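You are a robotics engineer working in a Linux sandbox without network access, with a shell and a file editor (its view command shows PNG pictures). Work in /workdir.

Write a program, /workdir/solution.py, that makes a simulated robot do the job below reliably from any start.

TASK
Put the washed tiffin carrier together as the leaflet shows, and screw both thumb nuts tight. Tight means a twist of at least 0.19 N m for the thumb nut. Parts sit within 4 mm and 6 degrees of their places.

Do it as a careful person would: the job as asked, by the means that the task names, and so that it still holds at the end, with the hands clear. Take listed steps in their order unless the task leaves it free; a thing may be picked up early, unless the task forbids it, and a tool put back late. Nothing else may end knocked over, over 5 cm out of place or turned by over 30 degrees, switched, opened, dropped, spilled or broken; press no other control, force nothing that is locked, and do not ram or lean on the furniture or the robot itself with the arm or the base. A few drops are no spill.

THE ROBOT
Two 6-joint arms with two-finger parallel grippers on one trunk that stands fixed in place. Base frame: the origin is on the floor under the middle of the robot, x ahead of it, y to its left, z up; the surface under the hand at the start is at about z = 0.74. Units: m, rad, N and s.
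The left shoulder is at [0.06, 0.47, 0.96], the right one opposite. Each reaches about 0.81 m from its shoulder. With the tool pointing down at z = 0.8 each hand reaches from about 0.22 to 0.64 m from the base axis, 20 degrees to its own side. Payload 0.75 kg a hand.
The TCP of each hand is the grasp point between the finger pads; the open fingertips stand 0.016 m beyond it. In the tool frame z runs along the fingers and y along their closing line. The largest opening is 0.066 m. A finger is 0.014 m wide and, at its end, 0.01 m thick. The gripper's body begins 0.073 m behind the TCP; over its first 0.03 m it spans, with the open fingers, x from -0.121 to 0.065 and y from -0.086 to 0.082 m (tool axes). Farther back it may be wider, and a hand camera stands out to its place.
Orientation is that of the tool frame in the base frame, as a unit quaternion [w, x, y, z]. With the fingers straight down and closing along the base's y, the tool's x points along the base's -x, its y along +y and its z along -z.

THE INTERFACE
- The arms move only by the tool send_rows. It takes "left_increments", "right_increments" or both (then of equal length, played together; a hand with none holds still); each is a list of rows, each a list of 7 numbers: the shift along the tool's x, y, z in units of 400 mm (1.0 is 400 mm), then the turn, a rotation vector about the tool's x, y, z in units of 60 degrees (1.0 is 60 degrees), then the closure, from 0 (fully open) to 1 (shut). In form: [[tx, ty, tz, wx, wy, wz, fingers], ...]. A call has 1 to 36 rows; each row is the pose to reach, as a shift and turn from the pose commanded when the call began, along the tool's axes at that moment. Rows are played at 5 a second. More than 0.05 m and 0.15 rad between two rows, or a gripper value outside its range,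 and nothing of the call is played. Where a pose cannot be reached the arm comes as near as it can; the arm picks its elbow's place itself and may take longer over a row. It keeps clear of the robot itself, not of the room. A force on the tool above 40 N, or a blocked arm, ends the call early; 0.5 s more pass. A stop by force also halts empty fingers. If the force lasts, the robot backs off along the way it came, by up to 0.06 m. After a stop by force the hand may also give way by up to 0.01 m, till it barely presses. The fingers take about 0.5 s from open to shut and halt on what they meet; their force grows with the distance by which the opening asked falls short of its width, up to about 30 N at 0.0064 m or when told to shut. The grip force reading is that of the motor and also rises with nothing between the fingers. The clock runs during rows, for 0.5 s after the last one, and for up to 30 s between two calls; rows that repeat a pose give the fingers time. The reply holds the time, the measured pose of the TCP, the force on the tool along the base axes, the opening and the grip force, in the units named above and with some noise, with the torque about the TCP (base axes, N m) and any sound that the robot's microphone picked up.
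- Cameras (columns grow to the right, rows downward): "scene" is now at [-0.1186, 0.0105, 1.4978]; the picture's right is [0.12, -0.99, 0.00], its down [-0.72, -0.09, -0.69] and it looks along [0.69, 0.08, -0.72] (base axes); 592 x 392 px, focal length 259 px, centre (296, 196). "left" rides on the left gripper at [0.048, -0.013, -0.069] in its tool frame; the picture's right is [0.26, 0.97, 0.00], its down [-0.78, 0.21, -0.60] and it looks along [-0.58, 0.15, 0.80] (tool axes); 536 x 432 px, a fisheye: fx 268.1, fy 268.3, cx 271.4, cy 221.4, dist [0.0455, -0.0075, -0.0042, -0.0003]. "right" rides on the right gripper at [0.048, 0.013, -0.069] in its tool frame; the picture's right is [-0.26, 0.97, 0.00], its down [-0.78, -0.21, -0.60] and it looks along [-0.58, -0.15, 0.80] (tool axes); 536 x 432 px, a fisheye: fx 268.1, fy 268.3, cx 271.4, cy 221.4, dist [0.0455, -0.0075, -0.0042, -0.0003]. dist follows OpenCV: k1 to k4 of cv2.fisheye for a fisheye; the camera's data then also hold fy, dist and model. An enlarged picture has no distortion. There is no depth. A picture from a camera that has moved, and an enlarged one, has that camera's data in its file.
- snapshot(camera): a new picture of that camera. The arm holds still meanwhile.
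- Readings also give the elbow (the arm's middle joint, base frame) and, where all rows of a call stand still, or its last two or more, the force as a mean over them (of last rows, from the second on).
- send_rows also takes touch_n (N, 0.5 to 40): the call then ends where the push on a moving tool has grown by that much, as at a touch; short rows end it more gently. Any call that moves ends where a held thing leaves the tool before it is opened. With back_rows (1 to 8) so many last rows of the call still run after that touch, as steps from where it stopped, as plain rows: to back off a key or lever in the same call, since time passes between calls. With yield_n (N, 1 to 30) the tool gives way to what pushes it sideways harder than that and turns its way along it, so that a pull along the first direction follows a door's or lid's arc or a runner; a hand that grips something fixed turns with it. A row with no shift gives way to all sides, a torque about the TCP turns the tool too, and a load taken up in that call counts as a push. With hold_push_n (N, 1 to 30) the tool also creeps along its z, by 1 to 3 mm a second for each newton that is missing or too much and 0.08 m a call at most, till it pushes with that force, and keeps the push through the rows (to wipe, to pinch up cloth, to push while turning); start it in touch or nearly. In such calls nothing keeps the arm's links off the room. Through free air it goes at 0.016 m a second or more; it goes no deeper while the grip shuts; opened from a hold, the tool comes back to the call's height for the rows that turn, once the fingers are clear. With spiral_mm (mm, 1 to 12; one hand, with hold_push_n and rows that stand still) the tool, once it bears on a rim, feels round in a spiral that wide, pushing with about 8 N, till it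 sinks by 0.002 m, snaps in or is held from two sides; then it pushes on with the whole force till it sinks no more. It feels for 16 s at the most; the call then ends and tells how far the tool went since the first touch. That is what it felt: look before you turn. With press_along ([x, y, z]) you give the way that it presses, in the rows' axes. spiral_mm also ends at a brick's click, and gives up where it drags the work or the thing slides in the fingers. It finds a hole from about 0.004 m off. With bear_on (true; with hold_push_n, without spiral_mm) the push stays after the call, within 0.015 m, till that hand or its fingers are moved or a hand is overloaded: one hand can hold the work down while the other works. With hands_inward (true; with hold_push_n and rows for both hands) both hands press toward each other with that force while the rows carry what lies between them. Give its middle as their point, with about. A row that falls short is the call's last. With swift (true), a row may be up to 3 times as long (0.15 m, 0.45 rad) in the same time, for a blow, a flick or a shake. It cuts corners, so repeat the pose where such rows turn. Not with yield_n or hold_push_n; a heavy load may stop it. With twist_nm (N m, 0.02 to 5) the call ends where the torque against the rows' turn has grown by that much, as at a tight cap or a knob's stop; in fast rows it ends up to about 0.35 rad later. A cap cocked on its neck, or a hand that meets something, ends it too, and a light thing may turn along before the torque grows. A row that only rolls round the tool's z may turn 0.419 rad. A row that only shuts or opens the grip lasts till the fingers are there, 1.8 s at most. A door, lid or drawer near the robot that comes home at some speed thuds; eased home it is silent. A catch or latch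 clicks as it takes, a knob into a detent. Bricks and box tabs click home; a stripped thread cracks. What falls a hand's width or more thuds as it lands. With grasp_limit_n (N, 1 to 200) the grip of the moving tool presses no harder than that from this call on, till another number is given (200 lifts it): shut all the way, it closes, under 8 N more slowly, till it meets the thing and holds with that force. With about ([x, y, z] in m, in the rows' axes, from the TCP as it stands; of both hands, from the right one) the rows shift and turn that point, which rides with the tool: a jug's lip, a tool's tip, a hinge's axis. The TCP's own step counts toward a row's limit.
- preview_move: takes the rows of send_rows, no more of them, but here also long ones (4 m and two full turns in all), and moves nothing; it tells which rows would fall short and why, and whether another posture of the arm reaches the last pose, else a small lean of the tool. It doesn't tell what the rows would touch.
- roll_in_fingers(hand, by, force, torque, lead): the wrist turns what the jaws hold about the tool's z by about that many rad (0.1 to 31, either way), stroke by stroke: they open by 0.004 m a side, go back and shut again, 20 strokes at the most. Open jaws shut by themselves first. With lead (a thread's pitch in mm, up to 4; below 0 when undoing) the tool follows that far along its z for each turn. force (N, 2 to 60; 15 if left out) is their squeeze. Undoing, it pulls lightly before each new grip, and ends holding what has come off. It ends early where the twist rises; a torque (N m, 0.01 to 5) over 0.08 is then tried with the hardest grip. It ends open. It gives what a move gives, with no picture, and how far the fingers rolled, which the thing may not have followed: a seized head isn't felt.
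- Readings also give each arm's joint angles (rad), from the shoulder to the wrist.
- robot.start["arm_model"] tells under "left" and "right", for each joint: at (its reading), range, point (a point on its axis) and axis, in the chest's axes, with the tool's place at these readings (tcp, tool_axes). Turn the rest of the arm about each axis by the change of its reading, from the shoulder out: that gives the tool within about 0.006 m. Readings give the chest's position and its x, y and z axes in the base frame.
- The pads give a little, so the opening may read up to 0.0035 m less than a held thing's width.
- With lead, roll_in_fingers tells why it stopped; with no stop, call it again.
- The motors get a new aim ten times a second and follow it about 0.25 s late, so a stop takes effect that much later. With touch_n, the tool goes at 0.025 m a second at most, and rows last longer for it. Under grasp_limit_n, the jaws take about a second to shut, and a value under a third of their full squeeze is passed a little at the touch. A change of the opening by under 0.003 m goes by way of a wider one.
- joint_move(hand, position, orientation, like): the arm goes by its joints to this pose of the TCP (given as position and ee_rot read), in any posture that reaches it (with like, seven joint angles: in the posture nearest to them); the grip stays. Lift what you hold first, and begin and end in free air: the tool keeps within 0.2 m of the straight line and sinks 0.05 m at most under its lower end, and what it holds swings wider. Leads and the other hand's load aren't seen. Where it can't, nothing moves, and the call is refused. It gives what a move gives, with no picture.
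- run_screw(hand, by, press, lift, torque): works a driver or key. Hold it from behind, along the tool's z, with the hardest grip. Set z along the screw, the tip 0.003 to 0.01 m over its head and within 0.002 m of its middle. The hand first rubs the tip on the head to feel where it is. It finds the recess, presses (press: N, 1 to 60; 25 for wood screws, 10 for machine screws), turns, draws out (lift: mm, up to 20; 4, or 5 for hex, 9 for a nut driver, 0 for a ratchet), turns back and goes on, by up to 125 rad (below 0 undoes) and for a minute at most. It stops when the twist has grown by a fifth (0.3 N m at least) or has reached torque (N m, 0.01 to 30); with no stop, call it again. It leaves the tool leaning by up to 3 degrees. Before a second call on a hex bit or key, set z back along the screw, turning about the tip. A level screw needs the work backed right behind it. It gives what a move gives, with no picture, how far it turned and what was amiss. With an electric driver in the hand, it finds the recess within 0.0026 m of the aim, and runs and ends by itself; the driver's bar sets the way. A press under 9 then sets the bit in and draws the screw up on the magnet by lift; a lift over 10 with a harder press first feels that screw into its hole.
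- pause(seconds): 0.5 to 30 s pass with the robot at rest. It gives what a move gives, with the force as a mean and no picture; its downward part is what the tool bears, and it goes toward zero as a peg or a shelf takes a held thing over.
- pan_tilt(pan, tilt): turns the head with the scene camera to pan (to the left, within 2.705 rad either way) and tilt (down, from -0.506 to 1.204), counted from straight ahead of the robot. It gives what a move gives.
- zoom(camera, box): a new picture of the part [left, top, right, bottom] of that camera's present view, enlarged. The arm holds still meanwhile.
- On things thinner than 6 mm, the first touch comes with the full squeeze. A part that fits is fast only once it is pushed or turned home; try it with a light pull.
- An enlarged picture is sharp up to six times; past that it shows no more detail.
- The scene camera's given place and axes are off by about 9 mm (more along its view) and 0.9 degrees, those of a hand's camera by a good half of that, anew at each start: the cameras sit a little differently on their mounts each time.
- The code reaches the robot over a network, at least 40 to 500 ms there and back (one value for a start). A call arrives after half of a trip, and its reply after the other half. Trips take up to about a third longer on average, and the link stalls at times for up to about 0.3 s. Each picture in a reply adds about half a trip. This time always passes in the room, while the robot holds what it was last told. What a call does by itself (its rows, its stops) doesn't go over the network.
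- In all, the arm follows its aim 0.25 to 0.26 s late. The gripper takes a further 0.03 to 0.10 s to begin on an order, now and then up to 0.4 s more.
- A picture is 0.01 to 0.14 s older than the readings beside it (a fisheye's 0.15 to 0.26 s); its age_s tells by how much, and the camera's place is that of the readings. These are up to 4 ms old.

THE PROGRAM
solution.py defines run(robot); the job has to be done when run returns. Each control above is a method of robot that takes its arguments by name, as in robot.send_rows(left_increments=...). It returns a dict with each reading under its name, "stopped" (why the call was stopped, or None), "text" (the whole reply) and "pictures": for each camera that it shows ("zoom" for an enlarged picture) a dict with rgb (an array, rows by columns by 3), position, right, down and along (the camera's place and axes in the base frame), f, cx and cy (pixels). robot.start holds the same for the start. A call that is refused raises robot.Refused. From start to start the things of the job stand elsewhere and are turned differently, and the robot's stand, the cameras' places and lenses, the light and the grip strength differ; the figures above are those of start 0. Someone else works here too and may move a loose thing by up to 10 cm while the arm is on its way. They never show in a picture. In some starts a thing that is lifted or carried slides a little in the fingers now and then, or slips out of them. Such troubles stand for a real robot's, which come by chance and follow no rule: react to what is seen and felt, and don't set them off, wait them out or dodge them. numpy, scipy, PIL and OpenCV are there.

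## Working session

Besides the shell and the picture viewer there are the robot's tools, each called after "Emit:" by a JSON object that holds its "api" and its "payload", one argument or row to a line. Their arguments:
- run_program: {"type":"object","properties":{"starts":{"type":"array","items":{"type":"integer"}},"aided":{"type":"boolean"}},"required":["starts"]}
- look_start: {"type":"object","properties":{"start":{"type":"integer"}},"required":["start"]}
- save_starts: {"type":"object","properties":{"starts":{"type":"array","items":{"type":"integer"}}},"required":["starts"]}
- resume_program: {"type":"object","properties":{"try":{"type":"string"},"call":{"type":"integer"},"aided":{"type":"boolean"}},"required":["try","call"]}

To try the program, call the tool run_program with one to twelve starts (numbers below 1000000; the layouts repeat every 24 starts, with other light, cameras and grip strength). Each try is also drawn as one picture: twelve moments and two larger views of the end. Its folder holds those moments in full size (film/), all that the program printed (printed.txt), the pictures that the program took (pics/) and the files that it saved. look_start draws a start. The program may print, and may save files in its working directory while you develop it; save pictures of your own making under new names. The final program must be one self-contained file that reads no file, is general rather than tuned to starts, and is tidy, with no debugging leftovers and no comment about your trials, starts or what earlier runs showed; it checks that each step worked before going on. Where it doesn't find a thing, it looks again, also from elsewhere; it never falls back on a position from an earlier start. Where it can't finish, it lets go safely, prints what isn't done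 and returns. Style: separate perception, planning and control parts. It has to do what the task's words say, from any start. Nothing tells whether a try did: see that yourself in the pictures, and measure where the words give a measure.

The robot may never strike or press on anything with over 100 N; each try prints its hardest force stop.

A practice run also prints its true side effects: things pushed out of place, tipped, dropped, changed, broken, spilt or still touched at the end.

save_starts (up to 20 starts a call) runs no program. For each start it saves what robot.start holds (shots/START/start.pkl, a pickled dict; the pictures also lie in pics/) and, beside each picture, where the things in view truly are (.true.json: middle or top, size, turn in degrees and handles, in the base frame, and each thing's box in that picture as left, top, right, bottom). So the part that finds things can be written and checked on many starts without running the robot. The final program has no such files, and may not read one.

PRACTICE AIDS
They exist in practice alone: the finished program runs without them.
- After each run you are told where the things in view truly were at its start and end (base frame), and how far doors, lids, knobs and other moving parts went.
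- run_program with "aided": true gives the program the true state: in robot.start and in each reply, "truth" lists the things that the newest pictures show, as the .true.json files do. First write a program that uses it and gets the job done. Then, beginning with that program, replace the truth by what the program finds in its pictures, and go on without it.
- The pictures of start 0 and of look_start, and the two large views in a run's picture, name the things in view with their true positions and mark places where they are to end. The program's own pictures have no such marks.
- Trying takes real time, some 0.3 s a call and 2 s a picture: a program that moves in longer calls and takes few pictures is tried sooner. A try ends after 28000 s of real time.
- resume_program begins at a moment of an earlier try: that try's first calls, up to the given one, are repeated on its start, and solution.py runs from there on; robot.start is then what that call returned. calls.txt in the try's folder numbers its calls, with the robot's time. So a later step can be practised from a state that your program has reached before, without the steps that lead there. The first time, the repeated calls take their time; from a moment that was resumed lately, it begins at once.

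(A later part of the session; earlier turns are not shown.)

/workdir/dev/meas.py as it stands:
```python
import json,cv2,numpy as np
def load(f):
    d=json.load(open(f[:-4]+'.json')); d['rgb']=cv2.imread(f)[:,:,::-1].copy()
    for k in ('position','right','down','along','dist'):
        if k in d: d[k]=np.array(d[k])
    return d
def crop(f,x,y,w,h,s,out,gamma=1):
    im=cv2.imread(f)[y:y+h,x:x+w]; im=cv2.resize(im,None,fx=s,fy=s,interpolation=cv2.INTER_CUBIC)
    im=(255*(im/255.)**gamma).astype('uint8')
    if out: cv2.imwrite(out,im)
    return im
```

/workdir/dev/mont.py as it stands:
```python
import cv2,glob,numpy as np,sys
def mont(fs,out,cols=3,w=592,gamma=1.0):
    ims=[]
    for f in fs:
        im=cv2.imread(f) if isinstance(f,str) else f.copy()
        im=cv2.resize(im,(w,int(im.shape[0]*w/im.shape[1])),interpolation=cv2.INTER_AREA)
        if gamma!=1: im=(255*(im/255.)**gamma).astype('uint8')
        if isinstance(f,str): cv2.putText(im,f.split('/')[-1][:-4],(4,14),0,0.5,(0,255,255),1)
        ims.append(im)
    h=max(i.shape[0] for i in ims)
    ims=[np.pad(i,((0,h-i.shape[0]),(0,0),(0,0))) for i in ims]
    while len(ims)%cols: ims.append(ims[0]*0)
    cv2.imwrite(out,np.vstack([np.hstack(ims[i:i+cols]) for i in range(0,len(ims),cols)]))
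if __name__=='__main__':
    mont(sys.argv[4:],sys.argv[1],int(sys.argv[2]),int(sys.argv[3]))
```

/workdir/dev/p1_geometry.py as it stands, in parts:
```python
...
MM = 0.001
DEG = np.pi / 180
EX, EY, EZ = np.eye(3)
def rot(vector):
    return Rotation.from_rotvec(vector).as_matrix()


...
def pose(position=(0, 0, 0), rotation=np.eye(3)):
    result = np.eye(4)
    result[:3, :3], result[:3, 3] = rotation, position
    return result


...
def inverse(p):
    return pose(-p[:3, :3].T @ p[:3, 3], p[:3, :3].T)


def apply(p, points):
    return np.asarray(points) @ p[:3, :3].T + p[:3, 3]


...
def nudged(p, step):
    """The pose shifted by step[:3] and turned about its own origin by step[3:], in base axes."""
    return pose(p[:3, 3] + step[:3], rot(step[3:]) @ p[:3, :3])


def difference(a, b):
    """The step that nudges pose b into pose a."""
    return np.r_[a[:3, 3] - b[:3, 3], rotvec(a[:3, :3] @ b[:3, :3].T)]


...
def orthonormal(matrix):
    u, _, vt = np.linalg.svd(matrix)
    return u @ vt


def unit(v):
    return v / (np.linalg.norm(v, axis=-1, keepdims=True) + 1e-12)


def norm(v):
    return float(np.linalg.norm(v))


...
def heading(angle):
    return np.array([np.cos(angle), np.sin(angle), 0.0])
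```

View /workdir/tmp/b.png

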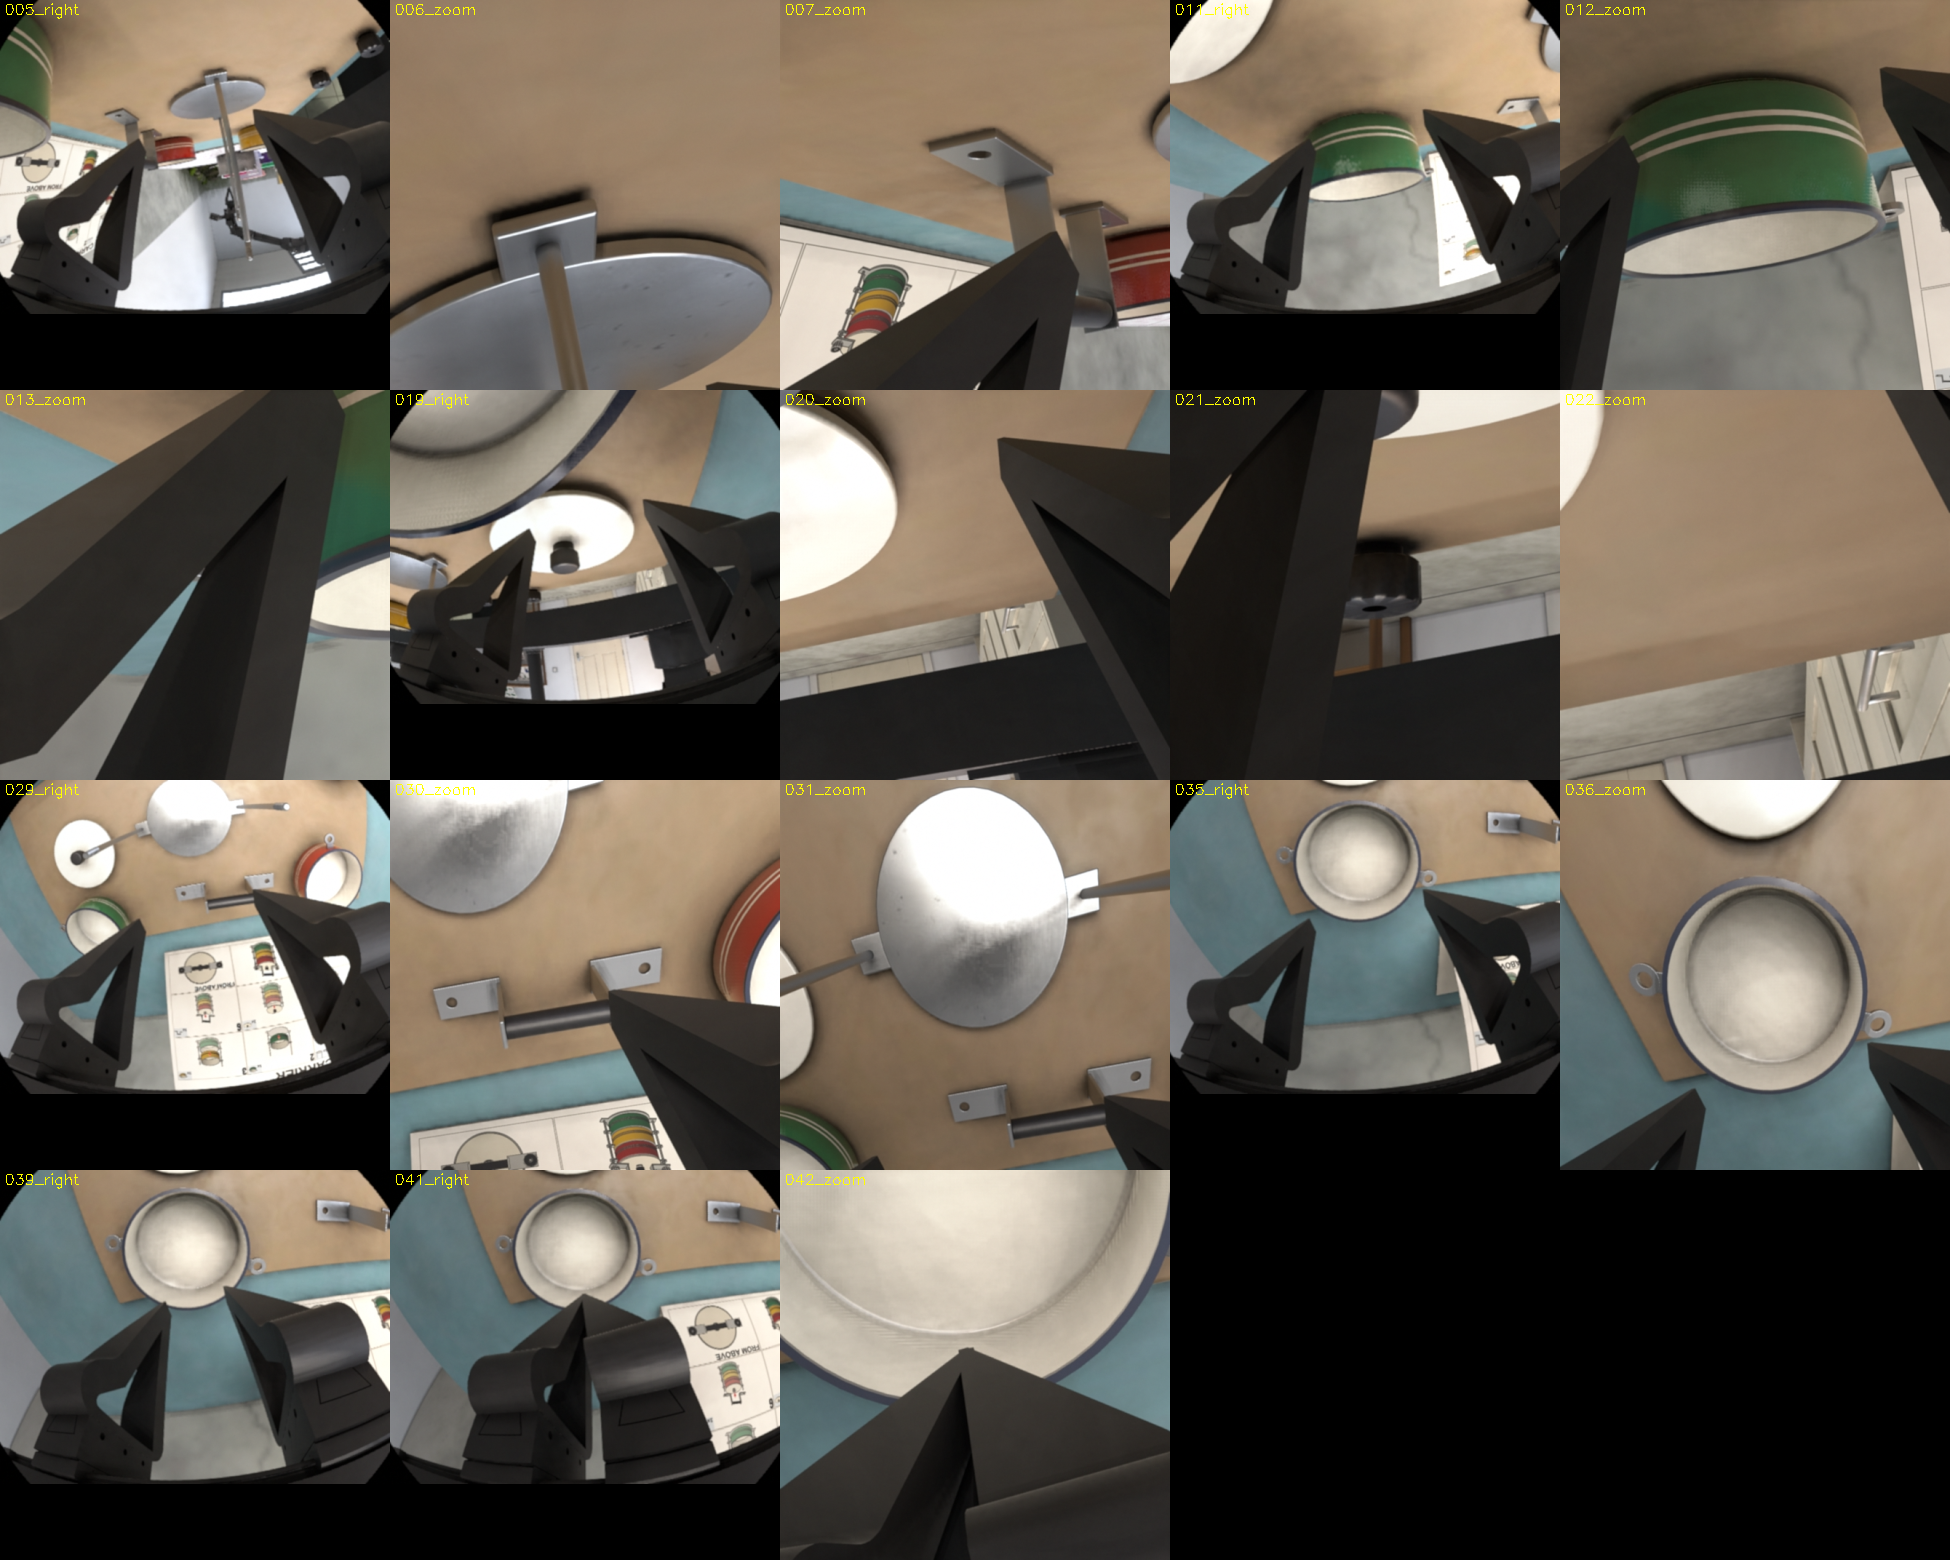

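```bash
cd /workdir && python3 -c "
import sys; sys.path.insert(0,'dev')
from meas import *
ims=[crop(f'runs/007_start18/pics/{n}_right.png',0,130,536,302,2,None,0.5) for n in ('035','039','041')]
ims.append(crop('shots/3/pics/000_left.png',0,130,536,302,2,None,0.5))
for im in ims:
    for x in range(0,536,50): cv2.line(im,(2*x,0),(2*x,8),(0,0,255)); cv2.putText(im,str(x),(2*x,20),0,0.4,(0,0,255))
    for y in range(150,432,50): cv2.line(im,(0,2*(y-130)),(8,2*(y-130)),(0,0,255)); cv2.putText(im,str(y),(10,2*(y-130)),0,0.4,(0,0,255))
cv2.imwrite('tmp/a.png',np.vstack([np.hstack(ims[:2]),np.hstack(ims[2:])]))
m=[np.mean([cv2.imread(f'shots/{s}/pics/000_{h}.png').mean(2)<60 for s in range(24)],0)*255 for h in ('left','right')]
cv2.imwrite('tmp/b.png',np.hstack(m))
for s in range(6): print(json.load(open(f'shots/{s}/pics/000_right.json')))
"
```

```text
{'position': [0.2967, -0.0642, 1.0716], 'right': [0.2489, 0.9683, -0.0222], 'down': [0.7858, -0.1884, 0.5891], 'along': [0.5662, -0.1641, -0.8078], 'f': 268.1, 'cx': 271.4, 'cy': 221.4, 'fy': 268.3, 'dist': [0.0455, -0.0075, -0.0042, -0.0003], 'model': 'fisheye', 'age_s': 0.207}
{'position': [0.2913, -0.2331, 1.1136], 'right': [0.2552, 0.9667, -0.0176], 'down': [0.7834, -0.1961, 0.5898], 'along': [0.5667, -0.1643, -0.8073], 'f': 268.1, 'cx': 271.4, 'cy': 221.4, 'fy': 268.3, 'dist': [0.0455, -0.0075, -0.0042, -0.0003], 'model': 'fisheye', 'age_s': 0.194}
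{'position': [0.2388, -0.017, 1.1216], 'right': [0.2483, 0.9684, -0.0221], 'down': [0.7844, -0.1876, 0.5911], 'along': [0.5683, -0.1642, -0.8062], 'f': 268.1, 'cx': 271.4, 'cy': 221.4, 'fy': 268.3, 'dist': [0.0455, -0.0075, -0.0042, -0.0003], 'model': 'fisheye', 'age_s': 0.237}
{'position': [0.3658, -0.2454, 1.0824], 'right': [0.2545, 0.967, -0.0153], 'down': [0.7869, -0.1979, 0.5846], 'along': [0.5622, -0.1607, -0.8112], 'f': 268.1, 'cx': 271.4, 'cy': 221.4, 'fy': 268.3, 'dist': [0.0455, -0.0075, -0.0042, -0.0003], 'model': 'fisheye', 'age_s': 0.257}
{'position': [0.297, -0.2239, 1.1434], 'right': [0.254, 0.967, -0.0182], 'down': [0.7857, -0.1953, 0.5871], 'along': [0.5642, -0.1634, -0.8093], 'f': 268.1, 'cx': 271.4, 'cy': 221.4, 'fy': 268.3, 'dist': [0.0455, -0.0075, -0.0042, -0.0003], 'model': 'fisheye', 'age_s': 0.223}
{'position': [0.3535, -0.3284, 1.0827], 'right': [0.2549, 0.9669, -0.0091], 'down': [0.7871, -0.2019, 0.5829], 'along': [0.5618, -0.1557, -0.8125], 'f': 268.1, 'cx': 271.4, 'cy': 221.4, 'fy': 268.3, 'dist': [0.0455, -0.0075, -0.0042, -0.0003], 'model': 'fisheye', 'age_s': 0.232}[ WARN:0@1.568] global loadsave.cpp:1063 imwrite_ Unsupported depth image for selected encoder is fallbacked to CV_8U.
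```

View /workdir/tmp/a.png

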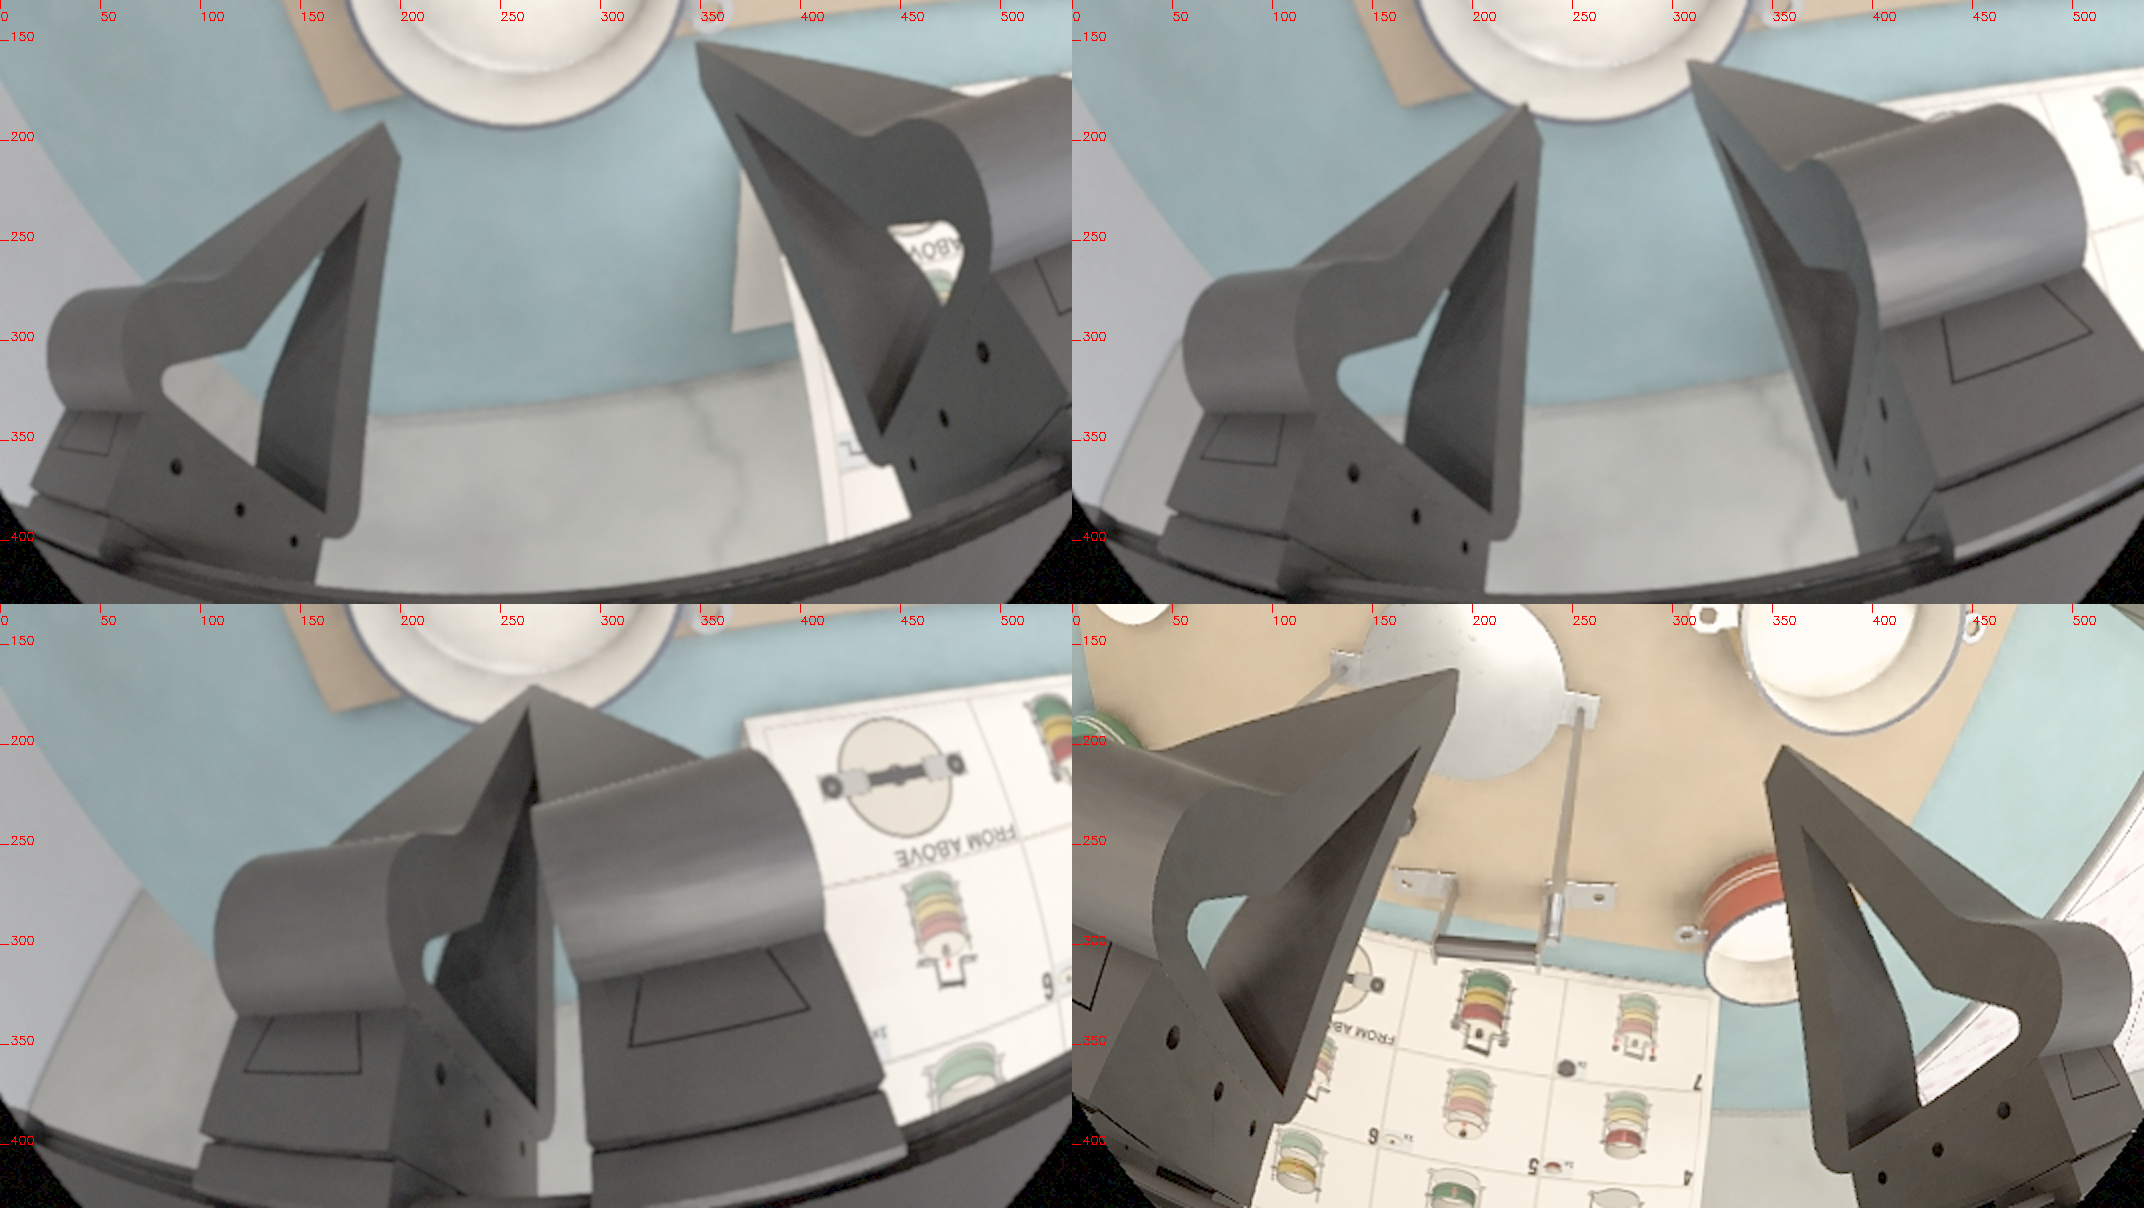

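View /workdir/tmp/b.png

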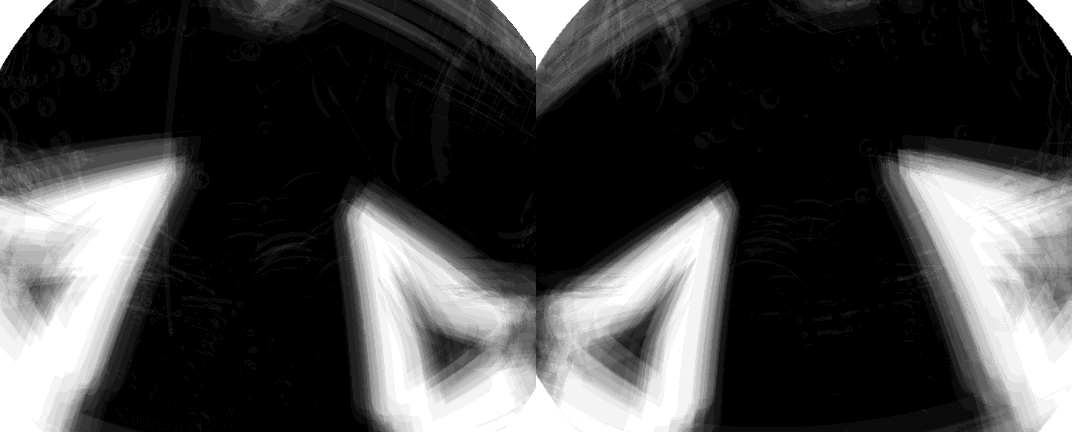

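```bash
cd /workdir && cat > tmp/tri.py <<'EOF'
import sys,pickle; sys.path.insert(0,'dev')
from meas import *; from p1_geometry import *; from base import q2R
for h in ('left','right'):
    Ms=[]
    for s in range(24):
        st=pickle.load(open(f'shots/{s}/start.pkl','rb')); p=st['pictures'][h]
        M=inverse(pose(st[h+'_position'],q2R(st[h+'_ee_rot'])))@pose(p['position'],np.c_[p['right'],p['down'],p['along']]); Ms.append(M)
    print(h,np.round(np.mean(Ms,0),4),np.std(Ms,0).max())
M=np.mean(Ms,0)
def ray(u,v):
    x=cv2.fisheye.undistortPoints(np.array([[[u,v]]],float),np.array([[268.1,0,271.4],[0,268.3,221.4],[0,0,1]]),np.array([0.0455,-0.0075,-0.0042,-0.0003]))[0,0]
    return M[:3,:3]@unit(np.r_[x,1])
def tri(obs,sg):
    A=np.zeros((3,3));b=np.zeros(3)
    for (u,v),w in zip(obs,(0.066,0.0332,0.0001)):
        d=ray(u,v); o=M[:3,3]-np.array([0,sg*w/2,0]); P=np.eye(3)-np.outer(d,d); A+=P; b+=P@o
    return np.round(np.linalg.solve(A,b)*1000,1)
print('A-',tri([(192,191.5),(227,181.5),(266,171)],-1))
print('B-',tri([(200.5,209),(235,201)],-1))
print('C-',tri([(178.5,390),(223,390),(276,392)],-1))
print('D-',tri([(71,270),(111,261),(166,249)],-1))
print('hole-',tri([(88,363),(140.5,366),(220,365)],-1))
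print('hump-',tri([(23,305),(55,308),(107,302)],-1))
print('inner hump-',tri([(61,307),(111,303),(193,285)],-1))
print('A+',tri([(348,151),(308,161),(266.5,171)],1))
print('C+',tri([(432,358),(382,376)],1))
print('hole+',tri([(491,306),(406,334)],1))
print('D+',tri([(485,178),(427,191),(352,207)],1))
EOF
python3 tmp/tri.py
```

```text
left [[ 2.565e-01 -7.756e-01 -5.767e-01  4.790e-02]
 [ 9.666e-01  2.058e-01  1.530e-01 -1.270e-02]
 [ 1.000e-04 -5.966e-01  8.025e-01 -6.970e-02]
 [ 0.000e+00  0.000e+00  0.000e+00  1.000e+00]] 0.0012290564170995364
right [[-2.561e-01 -7.758e-01 -5.767e-01  4.760e-02]
 [ 9.666e-01 -2.056e-01 -1.528e-01  1.260e-02]
 [-1.000e-04 -5.966e-01  8.025e-01 -6.950e-02]
 [ 0.000e+00  0.000e+00  0.000e+00  1.000e+00]] 0.0013850869169184296
A- [ 2.5 -1.5 27.2]
B- [-7.3 -1.5 27.2]
C- [-30.6  -6.8 -43.1]
D- [ 17.  -18.8 -29.2]
hole- [  7.7  -7.  -51.4]
hump- [ 20.3 -25.  -45. ]
inner hump- [ 20.8  -6.4 -45.3]
A+ [ 3.5 -1.2 26.4]
C+ [-34.3   7.8 -42.2]
hole+ [  7.    7.3 -50.3]
D+ [ 14.9  21.1 -24.8]
```

```bash
cd /workdir && python3 -c "
import json
for s in range(24):
    t=json.load(open(f'shots/{s}/pics/000_scene.true.json'))['things']
    b=[x for x in t if 'board' in x['name']][0]
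    for x in t:
        if x['tilt']>0: print(s,x['name'],x['centre'],x['yaw'],x['tilt'],x['foot_top_z'],'board x', round(b['centre'][0]-0.18,3), round(b['centre'][0]+0.18,3))
"
cat > dev/p2_vision.py <<'EOF'
from p1_geometry import *  #DEV
from scipy.spatial import ConvexHull

# ======================================================================================
# Perception 1: edge models of rigid things, fitted to any number of pictures at once.
# ======================================================================================


class Shape:
    """The edges that a thing shows and the solids with which it hides things, in its own frame.

    An edge sample has a point, a tangent, a direction to one of its sides, a weight, and a
    shade: +1 if the picture gets brighter toward that side, -1 if darker, 0 if either may be.
    """

    def __init__(self, spacing=1.0 * MM):
        self.spacing = spacing
        self.samples = np.zeros((0, 11))
        self.limbs, self.walls, self.discs, self.hulls = [], [], [], []

    @staticmethod
    def _rows(points, tangents, sides, shade, weight):
        n = len(points)
        return np.c_[points, np.broadcast_to(tangents, (n, 3)), np.broadcast_to(sides, (n, 3)),
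                     np.full(n, shade), np.full(n, weight)]

    def _line(self, a, b, side, shade, weight):
        a, b = np.asarray(a, float), np.asarray(b, float)
        n = max(2, int(norm(b - a) / self.spacing))
        return self._rows(a + np.outer((np.arange(n) + 0.5) / n, b - a), unit(b - a), side, shade, weight)

    def line(self, a, b, side=EZ, shade=0, weight=1.0):
        self.samples = np.r_[self.samples, self._line(a, b, side, shade, weight)]

    def path(self, corners, weight=1.0):
        for a, b in zip(corners, corners[1:]):
            self.line(a, b, weight=weight)

    def circle(self, centre, radius, shade=0, weight=1.0, arc=(0, 2 * np.pi), side=None):
        n = max(16, int(radius * (arc[1] - arc[0]) / self.spacing))
        angle = arc[0] + (np.arange(n) + 0.5) / n * (arc[1] - arc[0])
        out = np.c_[np.cos(angle), np.sin(angle), np.zeros(n)]
        rows = self._rows(centre + radius * out, np.cross(EZ, out), out if side is None else side, shade, weight)
        self.samples = np.r_[self.samples, rows]

    def limb(self, a, b, radius, shade=0, weight=1.0):
        """The two outlines of a round bar, which depend on where it is seen from."""
        self.limbs.append((np.asarray(a, float), np.asarray(b, float), radius, shade, weight))

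    def cylinder(self, centre, radius, low, high, lid=True):
        self.walls.append((np.asarray(centre, float), radius, low, high))
        self.discs += [(np.asarray(centre, float), radius, z) for z in ((low, high) if lid else (low,))]

    def hull(self, corners):
        self.hulls.append(np.unique(ConvexHull(corners).equations.round(7), axis=0))

    def box(self, low, high):
        self.hull([(x, y, z) for x in (low[0], high[0]) for y in (low[1], high[1]) for z in (low[2], high[2])])

    def edges(self, eye):
        rows = [self.samples]
        for a, b, radius, shade, weight in self.limbs:
            axis = unit(b - a)
            toward = eye - a - axis * ((eye - a) @ axis)
            sine = min(radius / norm(toward), 0.99)
            for sign in (1, -1):
                out = unit(toward) * sine + sign * np.cross(axis, unit(toward)) * np.sqrt(1 - sine ** 2)
                rows.append(self._line(a + radius * out, b + radius * out, out, shade, weight))
        return np.concatenate(rows)

    def hides(self, eye, points):
        """Which of the points lie behind a solid as seen from the eye."""
        ray = points - eye
        end = 1 - 0.8 * MM / np.linalg.norm(ray, axis=1)
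        hidden = np.zeros(len(points), bool)
        with np.errstate(divide="ignore", invalid="ignore"):
            for centre, radius, low, high in self.walls:
                start = eye[:2] - centre
                a, b = (ray[:, :2] ** 2).sum(1), ray[:, :2] @ start
                root = np.sqrt(b * b - a * (start @ start - radius ** 2))
                for t in ((-b - root) / a, (-b + root) / a):
                    z = eye[2] + t * ray[:, 2]
                    hidden |= (t > 0) & (t < end) & (z > low) & (z < high)
            for centre, radius, z in self.discs:
                t = (z - eye[2]) / ray[:, 2]
                spot = eye[:2] - centre + t[:, None] * ray[:, :2]
                hidden |= (t > 0) & (t < end) & ((spot ** 2).sum(1) < radius ** 2)
            for planes in self.hulls:
                slope = ray @ planes[:, :3].T
                t = -(planes[:, :3] @ eye + planes[:, 3]) / slope
                enter = np.where(slope < 0, t, 0).max(1).clip(0)
                leave = np.where(slope >= 0, t, 1).min(1)
                hidden |= enter < np.minimum(leave, end)
        return hidden


class Node:
    """Something with a pose to be estimated: a camera, or a thing with a shape."""

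    def __init__(self, place, shape=None):
        self.pose, self.shape = place, shape


class View:
    """One picture with its lens, and the node that stands for its camera."""

    def __init__(self, picture, camera=None):
        self.rgb = np.asarray(picture["rgb"])
        self.given = pose(picture["position"], orthonormal(np.c_[picture["right"], picture["down"], picture["along"]]))
        self.camera = camera or Node(self.given)
        self.focal = np.array([picture["f"], picture.get("fy", picture["f"])])
        self.centre = np.array([picture["cx"], picture["cy"]]) - 0.5
        self.fisheye = np.asarray(picture["dist"], float) if picture.get("model") == "fisheye" else None
        self.size = np.array(self.rgb.shape[1::-1])
        self.image = cv2.GaussianBlur(self.rgb.astype(np.float32), (0, 0), 0.7)
        self._maps = {}

    @property
    def eye(self):
        return self.camera.pose[:3, 3]

    def pixels(self, local):
        """Picture places of points that are given in the camera's frame."""
        if self.fisheye is None:
            return self.centre + self.focal * local[..., :2] / np.maximum(local[..., 2:], 1e-4)
        radius = np.linalg.norm(local[..., :2], axis=-1, keepdims=True) + 1e-9
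        angle = np.minimum(np.arctan2(radius, local[..., 2:]), 1.4)
        bent = angle * np.polyval(np.r_[self.fisheye[::-1], 1], angle ** 2)
        return self.centre + self.focal * local[..., :2] * bent / radius

    def project(self, points):
        return self.pixels(apply(inverse(self.camera.pose), points))

    def rays(self, pixels):
        flat = (np.asarray(pixels, float) - self.centre) / self.focal
        if self.fisheye is not None:
            bent = np.linalg.norm(flat, axis=-1, keepdims=True) + 1e-9
            angle = bent
            for _ in range(6):
                angle = bent / np.polyval(np.r_[self.fisheye[::-1], 1], angle ** 2)
            flat = flat / bent * np.tan(np.minimum(angle, 1.5))
        return unit(np.concatenate([flat, np.ones(flat.shape[:-1] + (1,))], -1)) @ self.camera.pose[:3, :3].T

    def on_level(self, pixels, height):
        rays = self.rays(pixels)
        return self.eye + rays * ((height - self.eye[2]) / np.minimum(rays[..., 2:], -1e-3))

    def contains(self, pixels, margin=3):
        inside = ((pixels > margin) & (pixels < self.size - 1 - margin)).all(-1)
        if self.fisheye is not None:
            inside &= np.linalg.norm((pixels - self.centre) / self.focal, axis=-1) < 1.08
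        return inside

    def scale(self, point):
        """Pixels per metre at that point."""
        return self.focal[0] / norm(point - self.eye)

    def colours(self, pixels):
        grid = np.asarray(pixels, np.float32)
        flat = grid.reshape(-1, grid.shape[-2], 2)
        found = cv2.remap(self.image, flat, None, cv2.INTER_LINEAR, borderMode=cv2.BORDER_REPLICATE)
        return found.reshape(grid.shape[:-1] + (3,))

    def edge_maps(self, slack):
        """How well each pixel bears out an edge within slack pixels: [shade known, direction, row, column]."""
        slack = int(round(slack))
        if slack not in self._maps:
            smooth = cv2.GaussianBlur(self.image, (0, 0), 0.7)
            gx, gy = (cv2.Sobel(smooth, cv2.CV_32F, *order) / 8 for order in ((1, 0), (0, 1)))
            xx, xy, yy = (gx * gx).sum(2), (gx * gy).sum(2), (gy * gy).sum(2)
            total = xx + yy + 1e-3
            strength = total / (total + EDGE_FLOOR ** 2)
            disc = cv2.getStructuringElement(cv2.MORPH_ELLIPSE, (2 * slack + 1,) * 2)
            maps = np.zeros((2, DIRECTIONS) + total.shape, np.float32)
            spread = lambda m: cv2.GaussianBlur(cv2.dilate(m, disc), (0, 0), 0.5 + 0.5 * slack)
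            for k in range(DIRECTIONS // 2):
                c, s = (np.float32(v) for v in heading(2 * np.pi * k / DIRECTIONS)[:2])
                along = strength * ((c * c * xx + 2 * c * s * xy + s * s * yy) / total) ** 8
                rising = c * gx.sum(2) + s * gy.sum(2) > 0
                maps[0, k] = maps[0, k + DIRECTIONS // 2] = spread(along)
                maps[1, k], maps[1, k + DIRECTIONS // 2] = spread(along * rising), spread(along * ~rising)
            self._maps = {slack: maps}
        return self._maps[slack]


EDGE_FLOOR = 5.0        # colour change per pixel at which an edge counts by half
DIRECTIONS = 24


class Outline:
    """The edge samples of one thing that one view should show, and the picture's edges near them."""

    def __init__(self, view, thing, screens, gap=3.0):
        self.view, self.thing = view, thing
        rows = thing.shape.edges(apply(inverse(thing.pose), view.eye))
        pixels = view.project(apply(thing.pose, rows[:, :3]))
        travelled = np.cumsum(np.r_[0, np.linalg.norm(np.diff(pixels, axis=0), axis=1).clip(0, gap)])
        rows = rows[view.contains(pixels) & (np.diff(np.floor(travelled / gap + 1e-6), prepend=-1) > 0)]
        world = apply(thing.pose, rows[:, :3])
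        hidden = np.zeros(len(rows), bool)
        for screen in {thing, *screens} if len(rows) else ():
            back = inverse(screen.pose)
            hidden |= screen.shape.hides(apply(back, view.eye), apply(back, world))
        self.rows = rows[~hidden]
        self.weight = self.rows[:, 10]
        self.pixels, self.normals, self.shade = self.seen_at(inverse(view.camera.pose) @ thing.pose)

    def __len__(self):
        return len(self.rows)

    def seen_at(self, relative):
        """Pixels, edge normals and expected shading for one or many poses of the thing in the camera's frame."""
        turn = np.swapaxes(relative[..., :3, :3], -1, -2)
        points = self.rows[:, :3] @ turn + relative[..., None, :3, 3]
        pixels = self.view.pixels(points)
        along, aside = (self.view.pixels(points + 1e-4 * self.rows[:, k:k + 3] @ turn) - pixels for k in (3, 6))
        normals = unit(along[..., ::-1] * [1, -1])
        return pixels, normals, self.rows[:, 9] * np.sign((aside * normals).sum(-1))

    def scores(self, relatives, slack):
        """The share of the outline that the picture bears out, for each of the poses."""
        maps, result = self.view.edge_maps(slack), []
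        for chunk in np.array_split(relatives, 1 + len(relatives) * len(self) // 200000):
            pixels, normals, shade = self.seen_at(chunk)
            angle = np.arctan2(normals[..., 1], normals[..., 0]) + np.pi * (shade < 0)
            direction = np.round(angle / (2 * np.pi) * DIRECTIONS).astype(int) % DIRECTIONS
            u, v = np.moveaxis(np.round(pixels).clip(0, self.view.size - 1).astype(int), -1, 0)
            found = np.where(self.view.contains(pixels), maps[(shade != 0).astype(int), direction, v, u], 0.2)
            result.append(found @ self.weight / (self.weight.sum() + 1e-9))
        return np.concatenate(result)

    def search(self, reach):
        """Notes the edges that cross each sample's normal within reach pixels."""
        steps = np.arange(-np.ceil(reach) - 2, np.ceil(reach) + 2.1, 0.5)
        across = self.pixels[:, None] + steps[:, None] * self.normals[:, None]
        aside = self.normals[:, None, ::-1] * [1, -1]
        profile = sum(self.view.colours(across + k * aside) for k in (-1.2, 0, 1.2)) / 3
        change = profile[:, 2:] - profile[:, :-2]
        slope = np.linalg.norm(change, axis=2)
        left, middle, right = slope[:, :-2], slope[:, 1:-1], slope[:, 2:]
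        peak = (middle >= left) & (middle > right) & (change[:, 1:-1].sum(2) * self.shade[:, None] >= 0)
        self.offsets = steps[2:-2] + 0.25 * (left - right) / np.minimum(left - 2 * middle + right, -1e-6) * peak
        best = (middle * peak).max(1, keepdims=True)
        self.strength = peak * middle ** 2 / (middle ** 2 + EDGE_FLOOR ** 2 + 0.1 * best ** 2)

    def pulls(self, blur):
        """Per sample: the way to the likeliest edge in pixels, the belief in it, and its change with the point."""
        back = inverse(self.view.camera.pose)
        world = apply(self.thing.pose, self.rows[:, :3])
        local = apply(back, world)
        pixels = self.view.pixels(local)
        gap = self.offsets - ((pixels - self.pixels) * self.normals).sum(1)[:, None]
        likely = self.strength * np.exp(-0.5 * (gap / blur) ** 2)
        total = likely.sum(1)
        gradient = np.stack([((self.view.pixels(local + 1e-5 * axis) - pixels) * self.normals).sum(1) / 1e-5
                             for axis in back[:3, :3].T], 1)
        return (likely * gap).sum(1) / (total + 1e-9), total / (total + 0.15), gradient, world

    def support(self, blur=1.2):
        """The share of the outline that has an edge of the picture right on it."""
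        if not len(self):
            return 0.0
        self.search(3 * blur)
        return float(self.pulls(blur)[1] @ self.weight / self.weight.sum())


def spread(shift, turn):
    """The stiffness of a belief that a pose is right within these deviations (per axis or for all)."""
    return np.diag(1 / np.r_[np.broadcast_to(shift, 3), np.broadcast_to(turn, 3)] ** 2)


def adjust(views, things, beliefs, screens=(), reaches=(8, 4, 2)):
    """Moves the nodes in beliefs, {node: stiffness}, till the things' edges lie on those of the pictures.

    Returns each node's covariance.
    """
    slots = {node: slice(6 * i, 6 * i + 6) for i, node in enumerate(beliefs)}
    before = {node: node.pose for node in beliefs}
    for reach in reaches:
        outlines = [Outline(view, thing, [*things, *screens]) for view in views for thing in things
                    if thing in slots or view.camera in slots]
        outlines = [outline for outline in outlines if len(outline)]
        for outline in outlines:
            outline.search(reach * 1.5)
        for blur in np.maximum(reach * np.array([0.6, 0.5, 0.4, 0.33, 0.33]), 0.8):
            normal, pull = np.zeros((6 * len(slots),) * 2), np.zeros(6 * len(slots))
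            for node, slot in slots.items():
                normal[slot, slot] = beliefs[node]
                pull[slot] = beliefs[node] @ difference(before[node], node.pose)
            for outline in outlines:
                gap, belief, gradient, world = outline.pulls(blur)
                jacobian = np.zeros((len(gap), len(pull)))
                for node, sign in ((outline.thing, 1), (outline.view.camera, -1)):
                    if node in slots:
                        jacobian[:, slots[node]] = sign * np.c_[gradient, np.cross(world - node.pose[:3, 3], gradient)]
                noise = blur ** 2 + (0.4 * MM) ** 2 * (gradient ** 2).sum(1)
                weighted = jacobian.T * (outline.weight * belief / noise)
                normal += weighted @ jacobian
                pull += weighted @ gap
            step = np.linalg.solve(normal, pull)
            for node, slot in slots.items():
                node.pose = nudged(node.pose, step[slot])
    covariance = np.linalg.inv(normal)
    return {node: covariance[slot, slot] for node, slot in slots.items()}


def grid(*axes):
    """All steps that combine the given values along the six axes of a nudge."""
    return np.stack(np.meshgrid(*[np.atleast_1d(a).astype(float) for a in axes], indexing="ij"), -1).reshape(-1, 6)


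def span(half, step):
    return np.arange(-int(half / step), int(half / step) + 1) * step


def nudged_all(place, steps):
    result = np.tile(np.eye(4), (len(steps), 1, 1))
    result[:, :3, :3], result[:, :3, 3] = rot(steps[:, 3:]) @ place[:3, :3], place[:3, 3] + steps[:, :3]
    return result


def best_step(views, things, node, steps, slack, screens=(), penalty=0.0):
    """Moves the node, a thing or a camera, by the step that fits the pictures best; returns that score."""
    places = nudged_all(node.pose, steps)
    total, weight = np.zeros(len(steps)), 1e-9
    for view in views:
        for thing in things:
            outline = Outline(view, thing, [*things, *screens], gap=max(4.0, 1.5 * slack))
            if len(outline):
                relative = (inverse(view.camera.pose) @ places if thing is node else np.linalg.inv(places) @ thing.pose)
                total += outline.scores(relative, slack) * outline.weight.sum()
                weight += outline.weight.sum()
    best = np.argmax(total / weight - penalty)
    node.pose = places[best]
    return float(total[best] / weight)
EOF
cat > dev/dbg.py <<'EOF'
from p2_vision import *
from meas import load
from mont import mont
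def overlay(view,things,screens=(),s=2,gamma=0.8,box=None):
    im=(255*(view.rgb[:,:,::-1]/255.)**gamma).astype('uint8')
    im=cv2.resize(im,None,fx=s,fy=s,interpolation=cv2.INTER_CUBIC)
    for t in things:
        o=Outline(view,t,[*things,*screens])
        if not len(o): continue
        o.search(4); g,b,_,_=o.pulls(1.2)
        for p,bb in zip(o.pixels,b):
            x,y=((p+0.5)*s-0.5)
            cv2.circle(im,(int(round(x)),int(round(y))),1 if s>1 else 0,(0,255,0) if bb>0.5 else (0,0,255),-1)
    if box is not None: im=im[box[1]*s:box[3]*s,box[0]*s:box[2]*s]
    return im
def fmt(d): return ' '.join(f'{x:6.1f}' for x in d[:3]*1000)+' |'+' '.join(f'{x:6.2f}' for x in np.degrees(d[3:]))
EOF
cat > tmp/fing.py <<'EOF'
import sys,pickle; sys.path.insert(0,'dev')
from dbg import *; from base import q2R
from scipy.optimize import least_squares
MOUNT={h:pose([0.0477,s*0.01265,-0.0696],orthonormal(np.array([[-s*.2563,-.7757,-.5767],[.9666,-s*.2057,-s*.1529],[0,-.5966,.8025]]))) for h,s in (('right',1),('left',-1))}
def fingers(g,w):
    sh=Shape()
    A,B,C,D,E,F=np.reshape(g,(6,3))*MM
    for s in (1,-1):
        f=lambda p:np.array([p[0],s*(p[1]+w/2),p[2]])
        sh.line(f(A),f(A+0.8*(D-A)),side=[0,s,0],shade=1)
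        sh.line(f(B),f(B+0.9*(C-B)),side=[0,-s,0],shade=1)
        sh.line(f(E),f(F),side=[0,-s,0],shade=1)
    return sh
g0=np.array([4.9,1.5,16, -4.9,1.2,16, -29,7,-54, 18,20,-38, 4.9,1.2,16,-4.9,1.2,16.])
V=[]
for s in range(24):
    for h in ('left','right'):
        v=View(load(f'shots/{s}/pics/000_{h}.png')); v.camera.pose=MOUNT[h]; v.h=h; V.append(v)
th=Node(np.eye(4),fingers(g0,0.066))
for v in V:
    sc=best_step([v],[th],v.camera,grid(span(.012,.0015),span(.012,.0015),span(.015,.003),0,0,0),3)
    v._maps={}
    adjust([v],[th],{v.camera:spread(0.005,0.5*DEG)},reaches=(6,3,2))
    print(v.h,round(sc,2),round(Outline(v,th,[]).support(),2),fmt(difference(v.camera.pose,MOUNT[v.h])))
for h in MOUNT:
    d=np.array([difference(v.camera.pose,MOUNT[h]) for v in V if v.h==h]); print(h,fmt(d.mean(0)),fmt(d.std(0)))
mont([overlay(v,[th],box=(0,120,536,432)) for v in V[:4]],'tmp/a.png',2,900)
pickle.dump([(v.h,v.camera.pose) for v in V],open('tmp/fing.pkl','wb'))
EOF
time python3 tmp/fing.py
```

```text
2 thumb nut [0.201, 0.108, 0.752] 129.0 45 [0.733, 0.771] board x 0.219 0.579
4 thumb nut [0.315, 0.02, 0.752] 177.0 50 [0.736, 0.769] board x 0.327 0.687
10 thumb nut [0.215, -0.277, 0.752] 61.0 47 [0.733, 0.771] board x 0.226 0.586
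11 thumb nut [0.196, -0.163, 0.753] 90.0 93 [0.737, 0.769] board x 0.212 0.572
13 thumb nut [0.209, -0.12, 0.751] 98.0 19 [0.738, 0.764] board x 0.22 0.58
14 thumb nut [0.264, 0.033, 0.75] 59.0 18 [0.737, 0.764] board x 0.276 0.636
15 carrying handle [0.636, -0.121, 0.752] -82.0 93 [0.737, 0.766] board x 0.221 0.581
16 thumb nut [0.265, 0.104, 0.751] -82.0 19 [0.738, 0.764] board x 0.275 0.635
17 thumb nut [0.212, -0.058, 0.751] 38.0 19 [0.737, 0.765] board x 0.222 0.582
23 carrying handle [0.637, -0.136, 0.752] -87.0 93 [0.737, 0.766] board x 0.229 0.589
left 0.93 0.85    3.3   -5.9   -5.7 |  0.57   0.16  -0.19
right 0.93 0.85    0.9    1.1    1.7 | -0.11   0.59   0.43
left 0.91 0.84   -6.8   -0.9   -3.0 |  0.18  -0.36   0.02
right 0.91 0.85   -3.4   -2.7    0.8 | -0.20  -0.11  -0.20
left 0.9 0.85    7.9    2.0   -8.4 |  0.04   0.72  -0.48
right 0.93 0.85   -3.0    3.6   -1.4 | -0.20   0.12   0.59
left 0.93 0.84    4.2   -4.0   -9.8 | -0.33   0.49  -0.31
right 0.92 0.85    5.6    4.1  -12.9 | -0.50   0.34   0.90
left 0.91 0.85    0.8    1.3   -3.7 | -0.21   0.21  -0.33
right 0.93 0.84   -5.1   -5.5   -4.6 |  0.10  -0.50   0.03
left 0.94 0.85   -6.0    2.5   -1.3 | -0.06  -0.41  -0.30
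right 0.93 0.84   -7.9   -8.8    3.4 |  0.22  -0.21  -0.05
left 0.91 0.85   -0.6    0.3   -5.4 | -0.16  -0.10  -0.09
right 0.89 0.85   -4.6    0.4    0.7 | -0.39   0.04   0.90
left 0.94 0.84   -8.8   -2.7   -4.2 |  0.47  -0.42  -0.04
right 0.92 0.85   -2.6   -0.5  -10.9 | -0.33  -0.06   0.36
left 0.94 0.85    1.3   -1.4   -5.8 | -0.41   0.08  -0.05
right 0.91 0.85   -3.8   10.0   -2.7 | -0.53   0.32   0.81
left 0.91 0.84   -5.6   -3.8  -10.0 |  0.70  -0.08  -0.65
right 0.94 0.85    0.2    6.5   -5.8 |  0.00  -0.41   0.05
left 0.92 0.85    2.4   -0.4   -6.6 |  0.12   0.72   0.06
right 0.93 0.85    4.3   -2.6   -2.7 | -0.16   0.27   0.43
left 0.91 0.85    5.4    2.6   -9.2 | -0.51   0.12  -0.20
right 0.92 0.84   -1.5    4.8   -6.3 | -0.53   0.23   0.04
left 0.94 0.85   -2.5    4.1   -7.8 |  0.14  -0.21  -0.23
right 0.92 0.85    1.3   -1.5  -10.0 |  0.50  -0.15  -0.07
left 0.92 0.85    2.1   -7.6   -8.8 |  0.38   0.57  -0.37
right 0.95 0.84   -1.5   -1.7   -3.7 | -0.36  -0.23   0.28
left 0.93 0.85   -2.4   -1.4   -0.4 | -0.32   0.71   0.07
right 0.92 0.85   -0.5   -4.1   -3.0 | -0.19   0.11   0.89
left 0.93 0.85   -5.0    2.0    0.8 |  0.14  -0.62   0.21
right 0.91 0.85   -0.2   -1.6   -7.9 |  0.20  -0.00   0.23
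left 0.91 0.85   -2.5   -4.4   -1.3 | -0.01   0.41  -0.53
right 0.94 0.85   -0.2    4.2   -3.3 |  0.01   0.07   0.64
left 0.91 0.85    4.9   -0.2   -8.5 | -0.07   0.57  -0.59
right 0.93 0.85    1.4    4.2   -6.2 | -0.33   0.28   0.02
left 0.88 0.84    0.7    1.7    2.5 |  0.01   0.11  -0.38
right 0.88 0.85    2.9    1.5  -14.9 | -0.57   0.13   0.85
left 0.91 0.85   -0.1   -1.8   -2.5 |  0.63   0.45  -0.81
right 0.91 0.84   -7.0   -1.8    7.5 | -0.30   0.03   0.31
left 0.93 0.85    7.4    1.6  -12.7 | -0.09   0.13  -0.02
right 0.94 0.84   -7.1   -3.5   -3.5 | -0.27   0.03   0.07
left 0.92 0.84   -6.6    4.8   -5.6 | -0.49  -0.03   0.24
right 0.92 0.84    0.3   -2.2  -10.1 |  0.10   0.24  -0.02
left 0.93 0.85    1.0   -0.3   -6.3 |  0.39   0.10  -0.43
right 0.92 0.84    3.8    6.1   -9.1 |  0.17   0.46   0.63
left 0.94 0.85   -1.9    0.8   -1.6 | -0.32   0.48  -0.29
right 0.94 0.85   -1.6   -0.8   -3.6 | -0.02  -0.01   0.24
right   -1.2    0.4   -4.5 | -0.15   0.07   0.35    3.5    4.3    5.2 |  0.27   0.25   0.35
left   -0.3   -0.5   -5.2 |  0.03   0.16  -0.24    4.5    3.0    3.8 |  0.35   0.38   0.27
real	0m47.579s
user	0m42.584s
sys	0m3.842s
```

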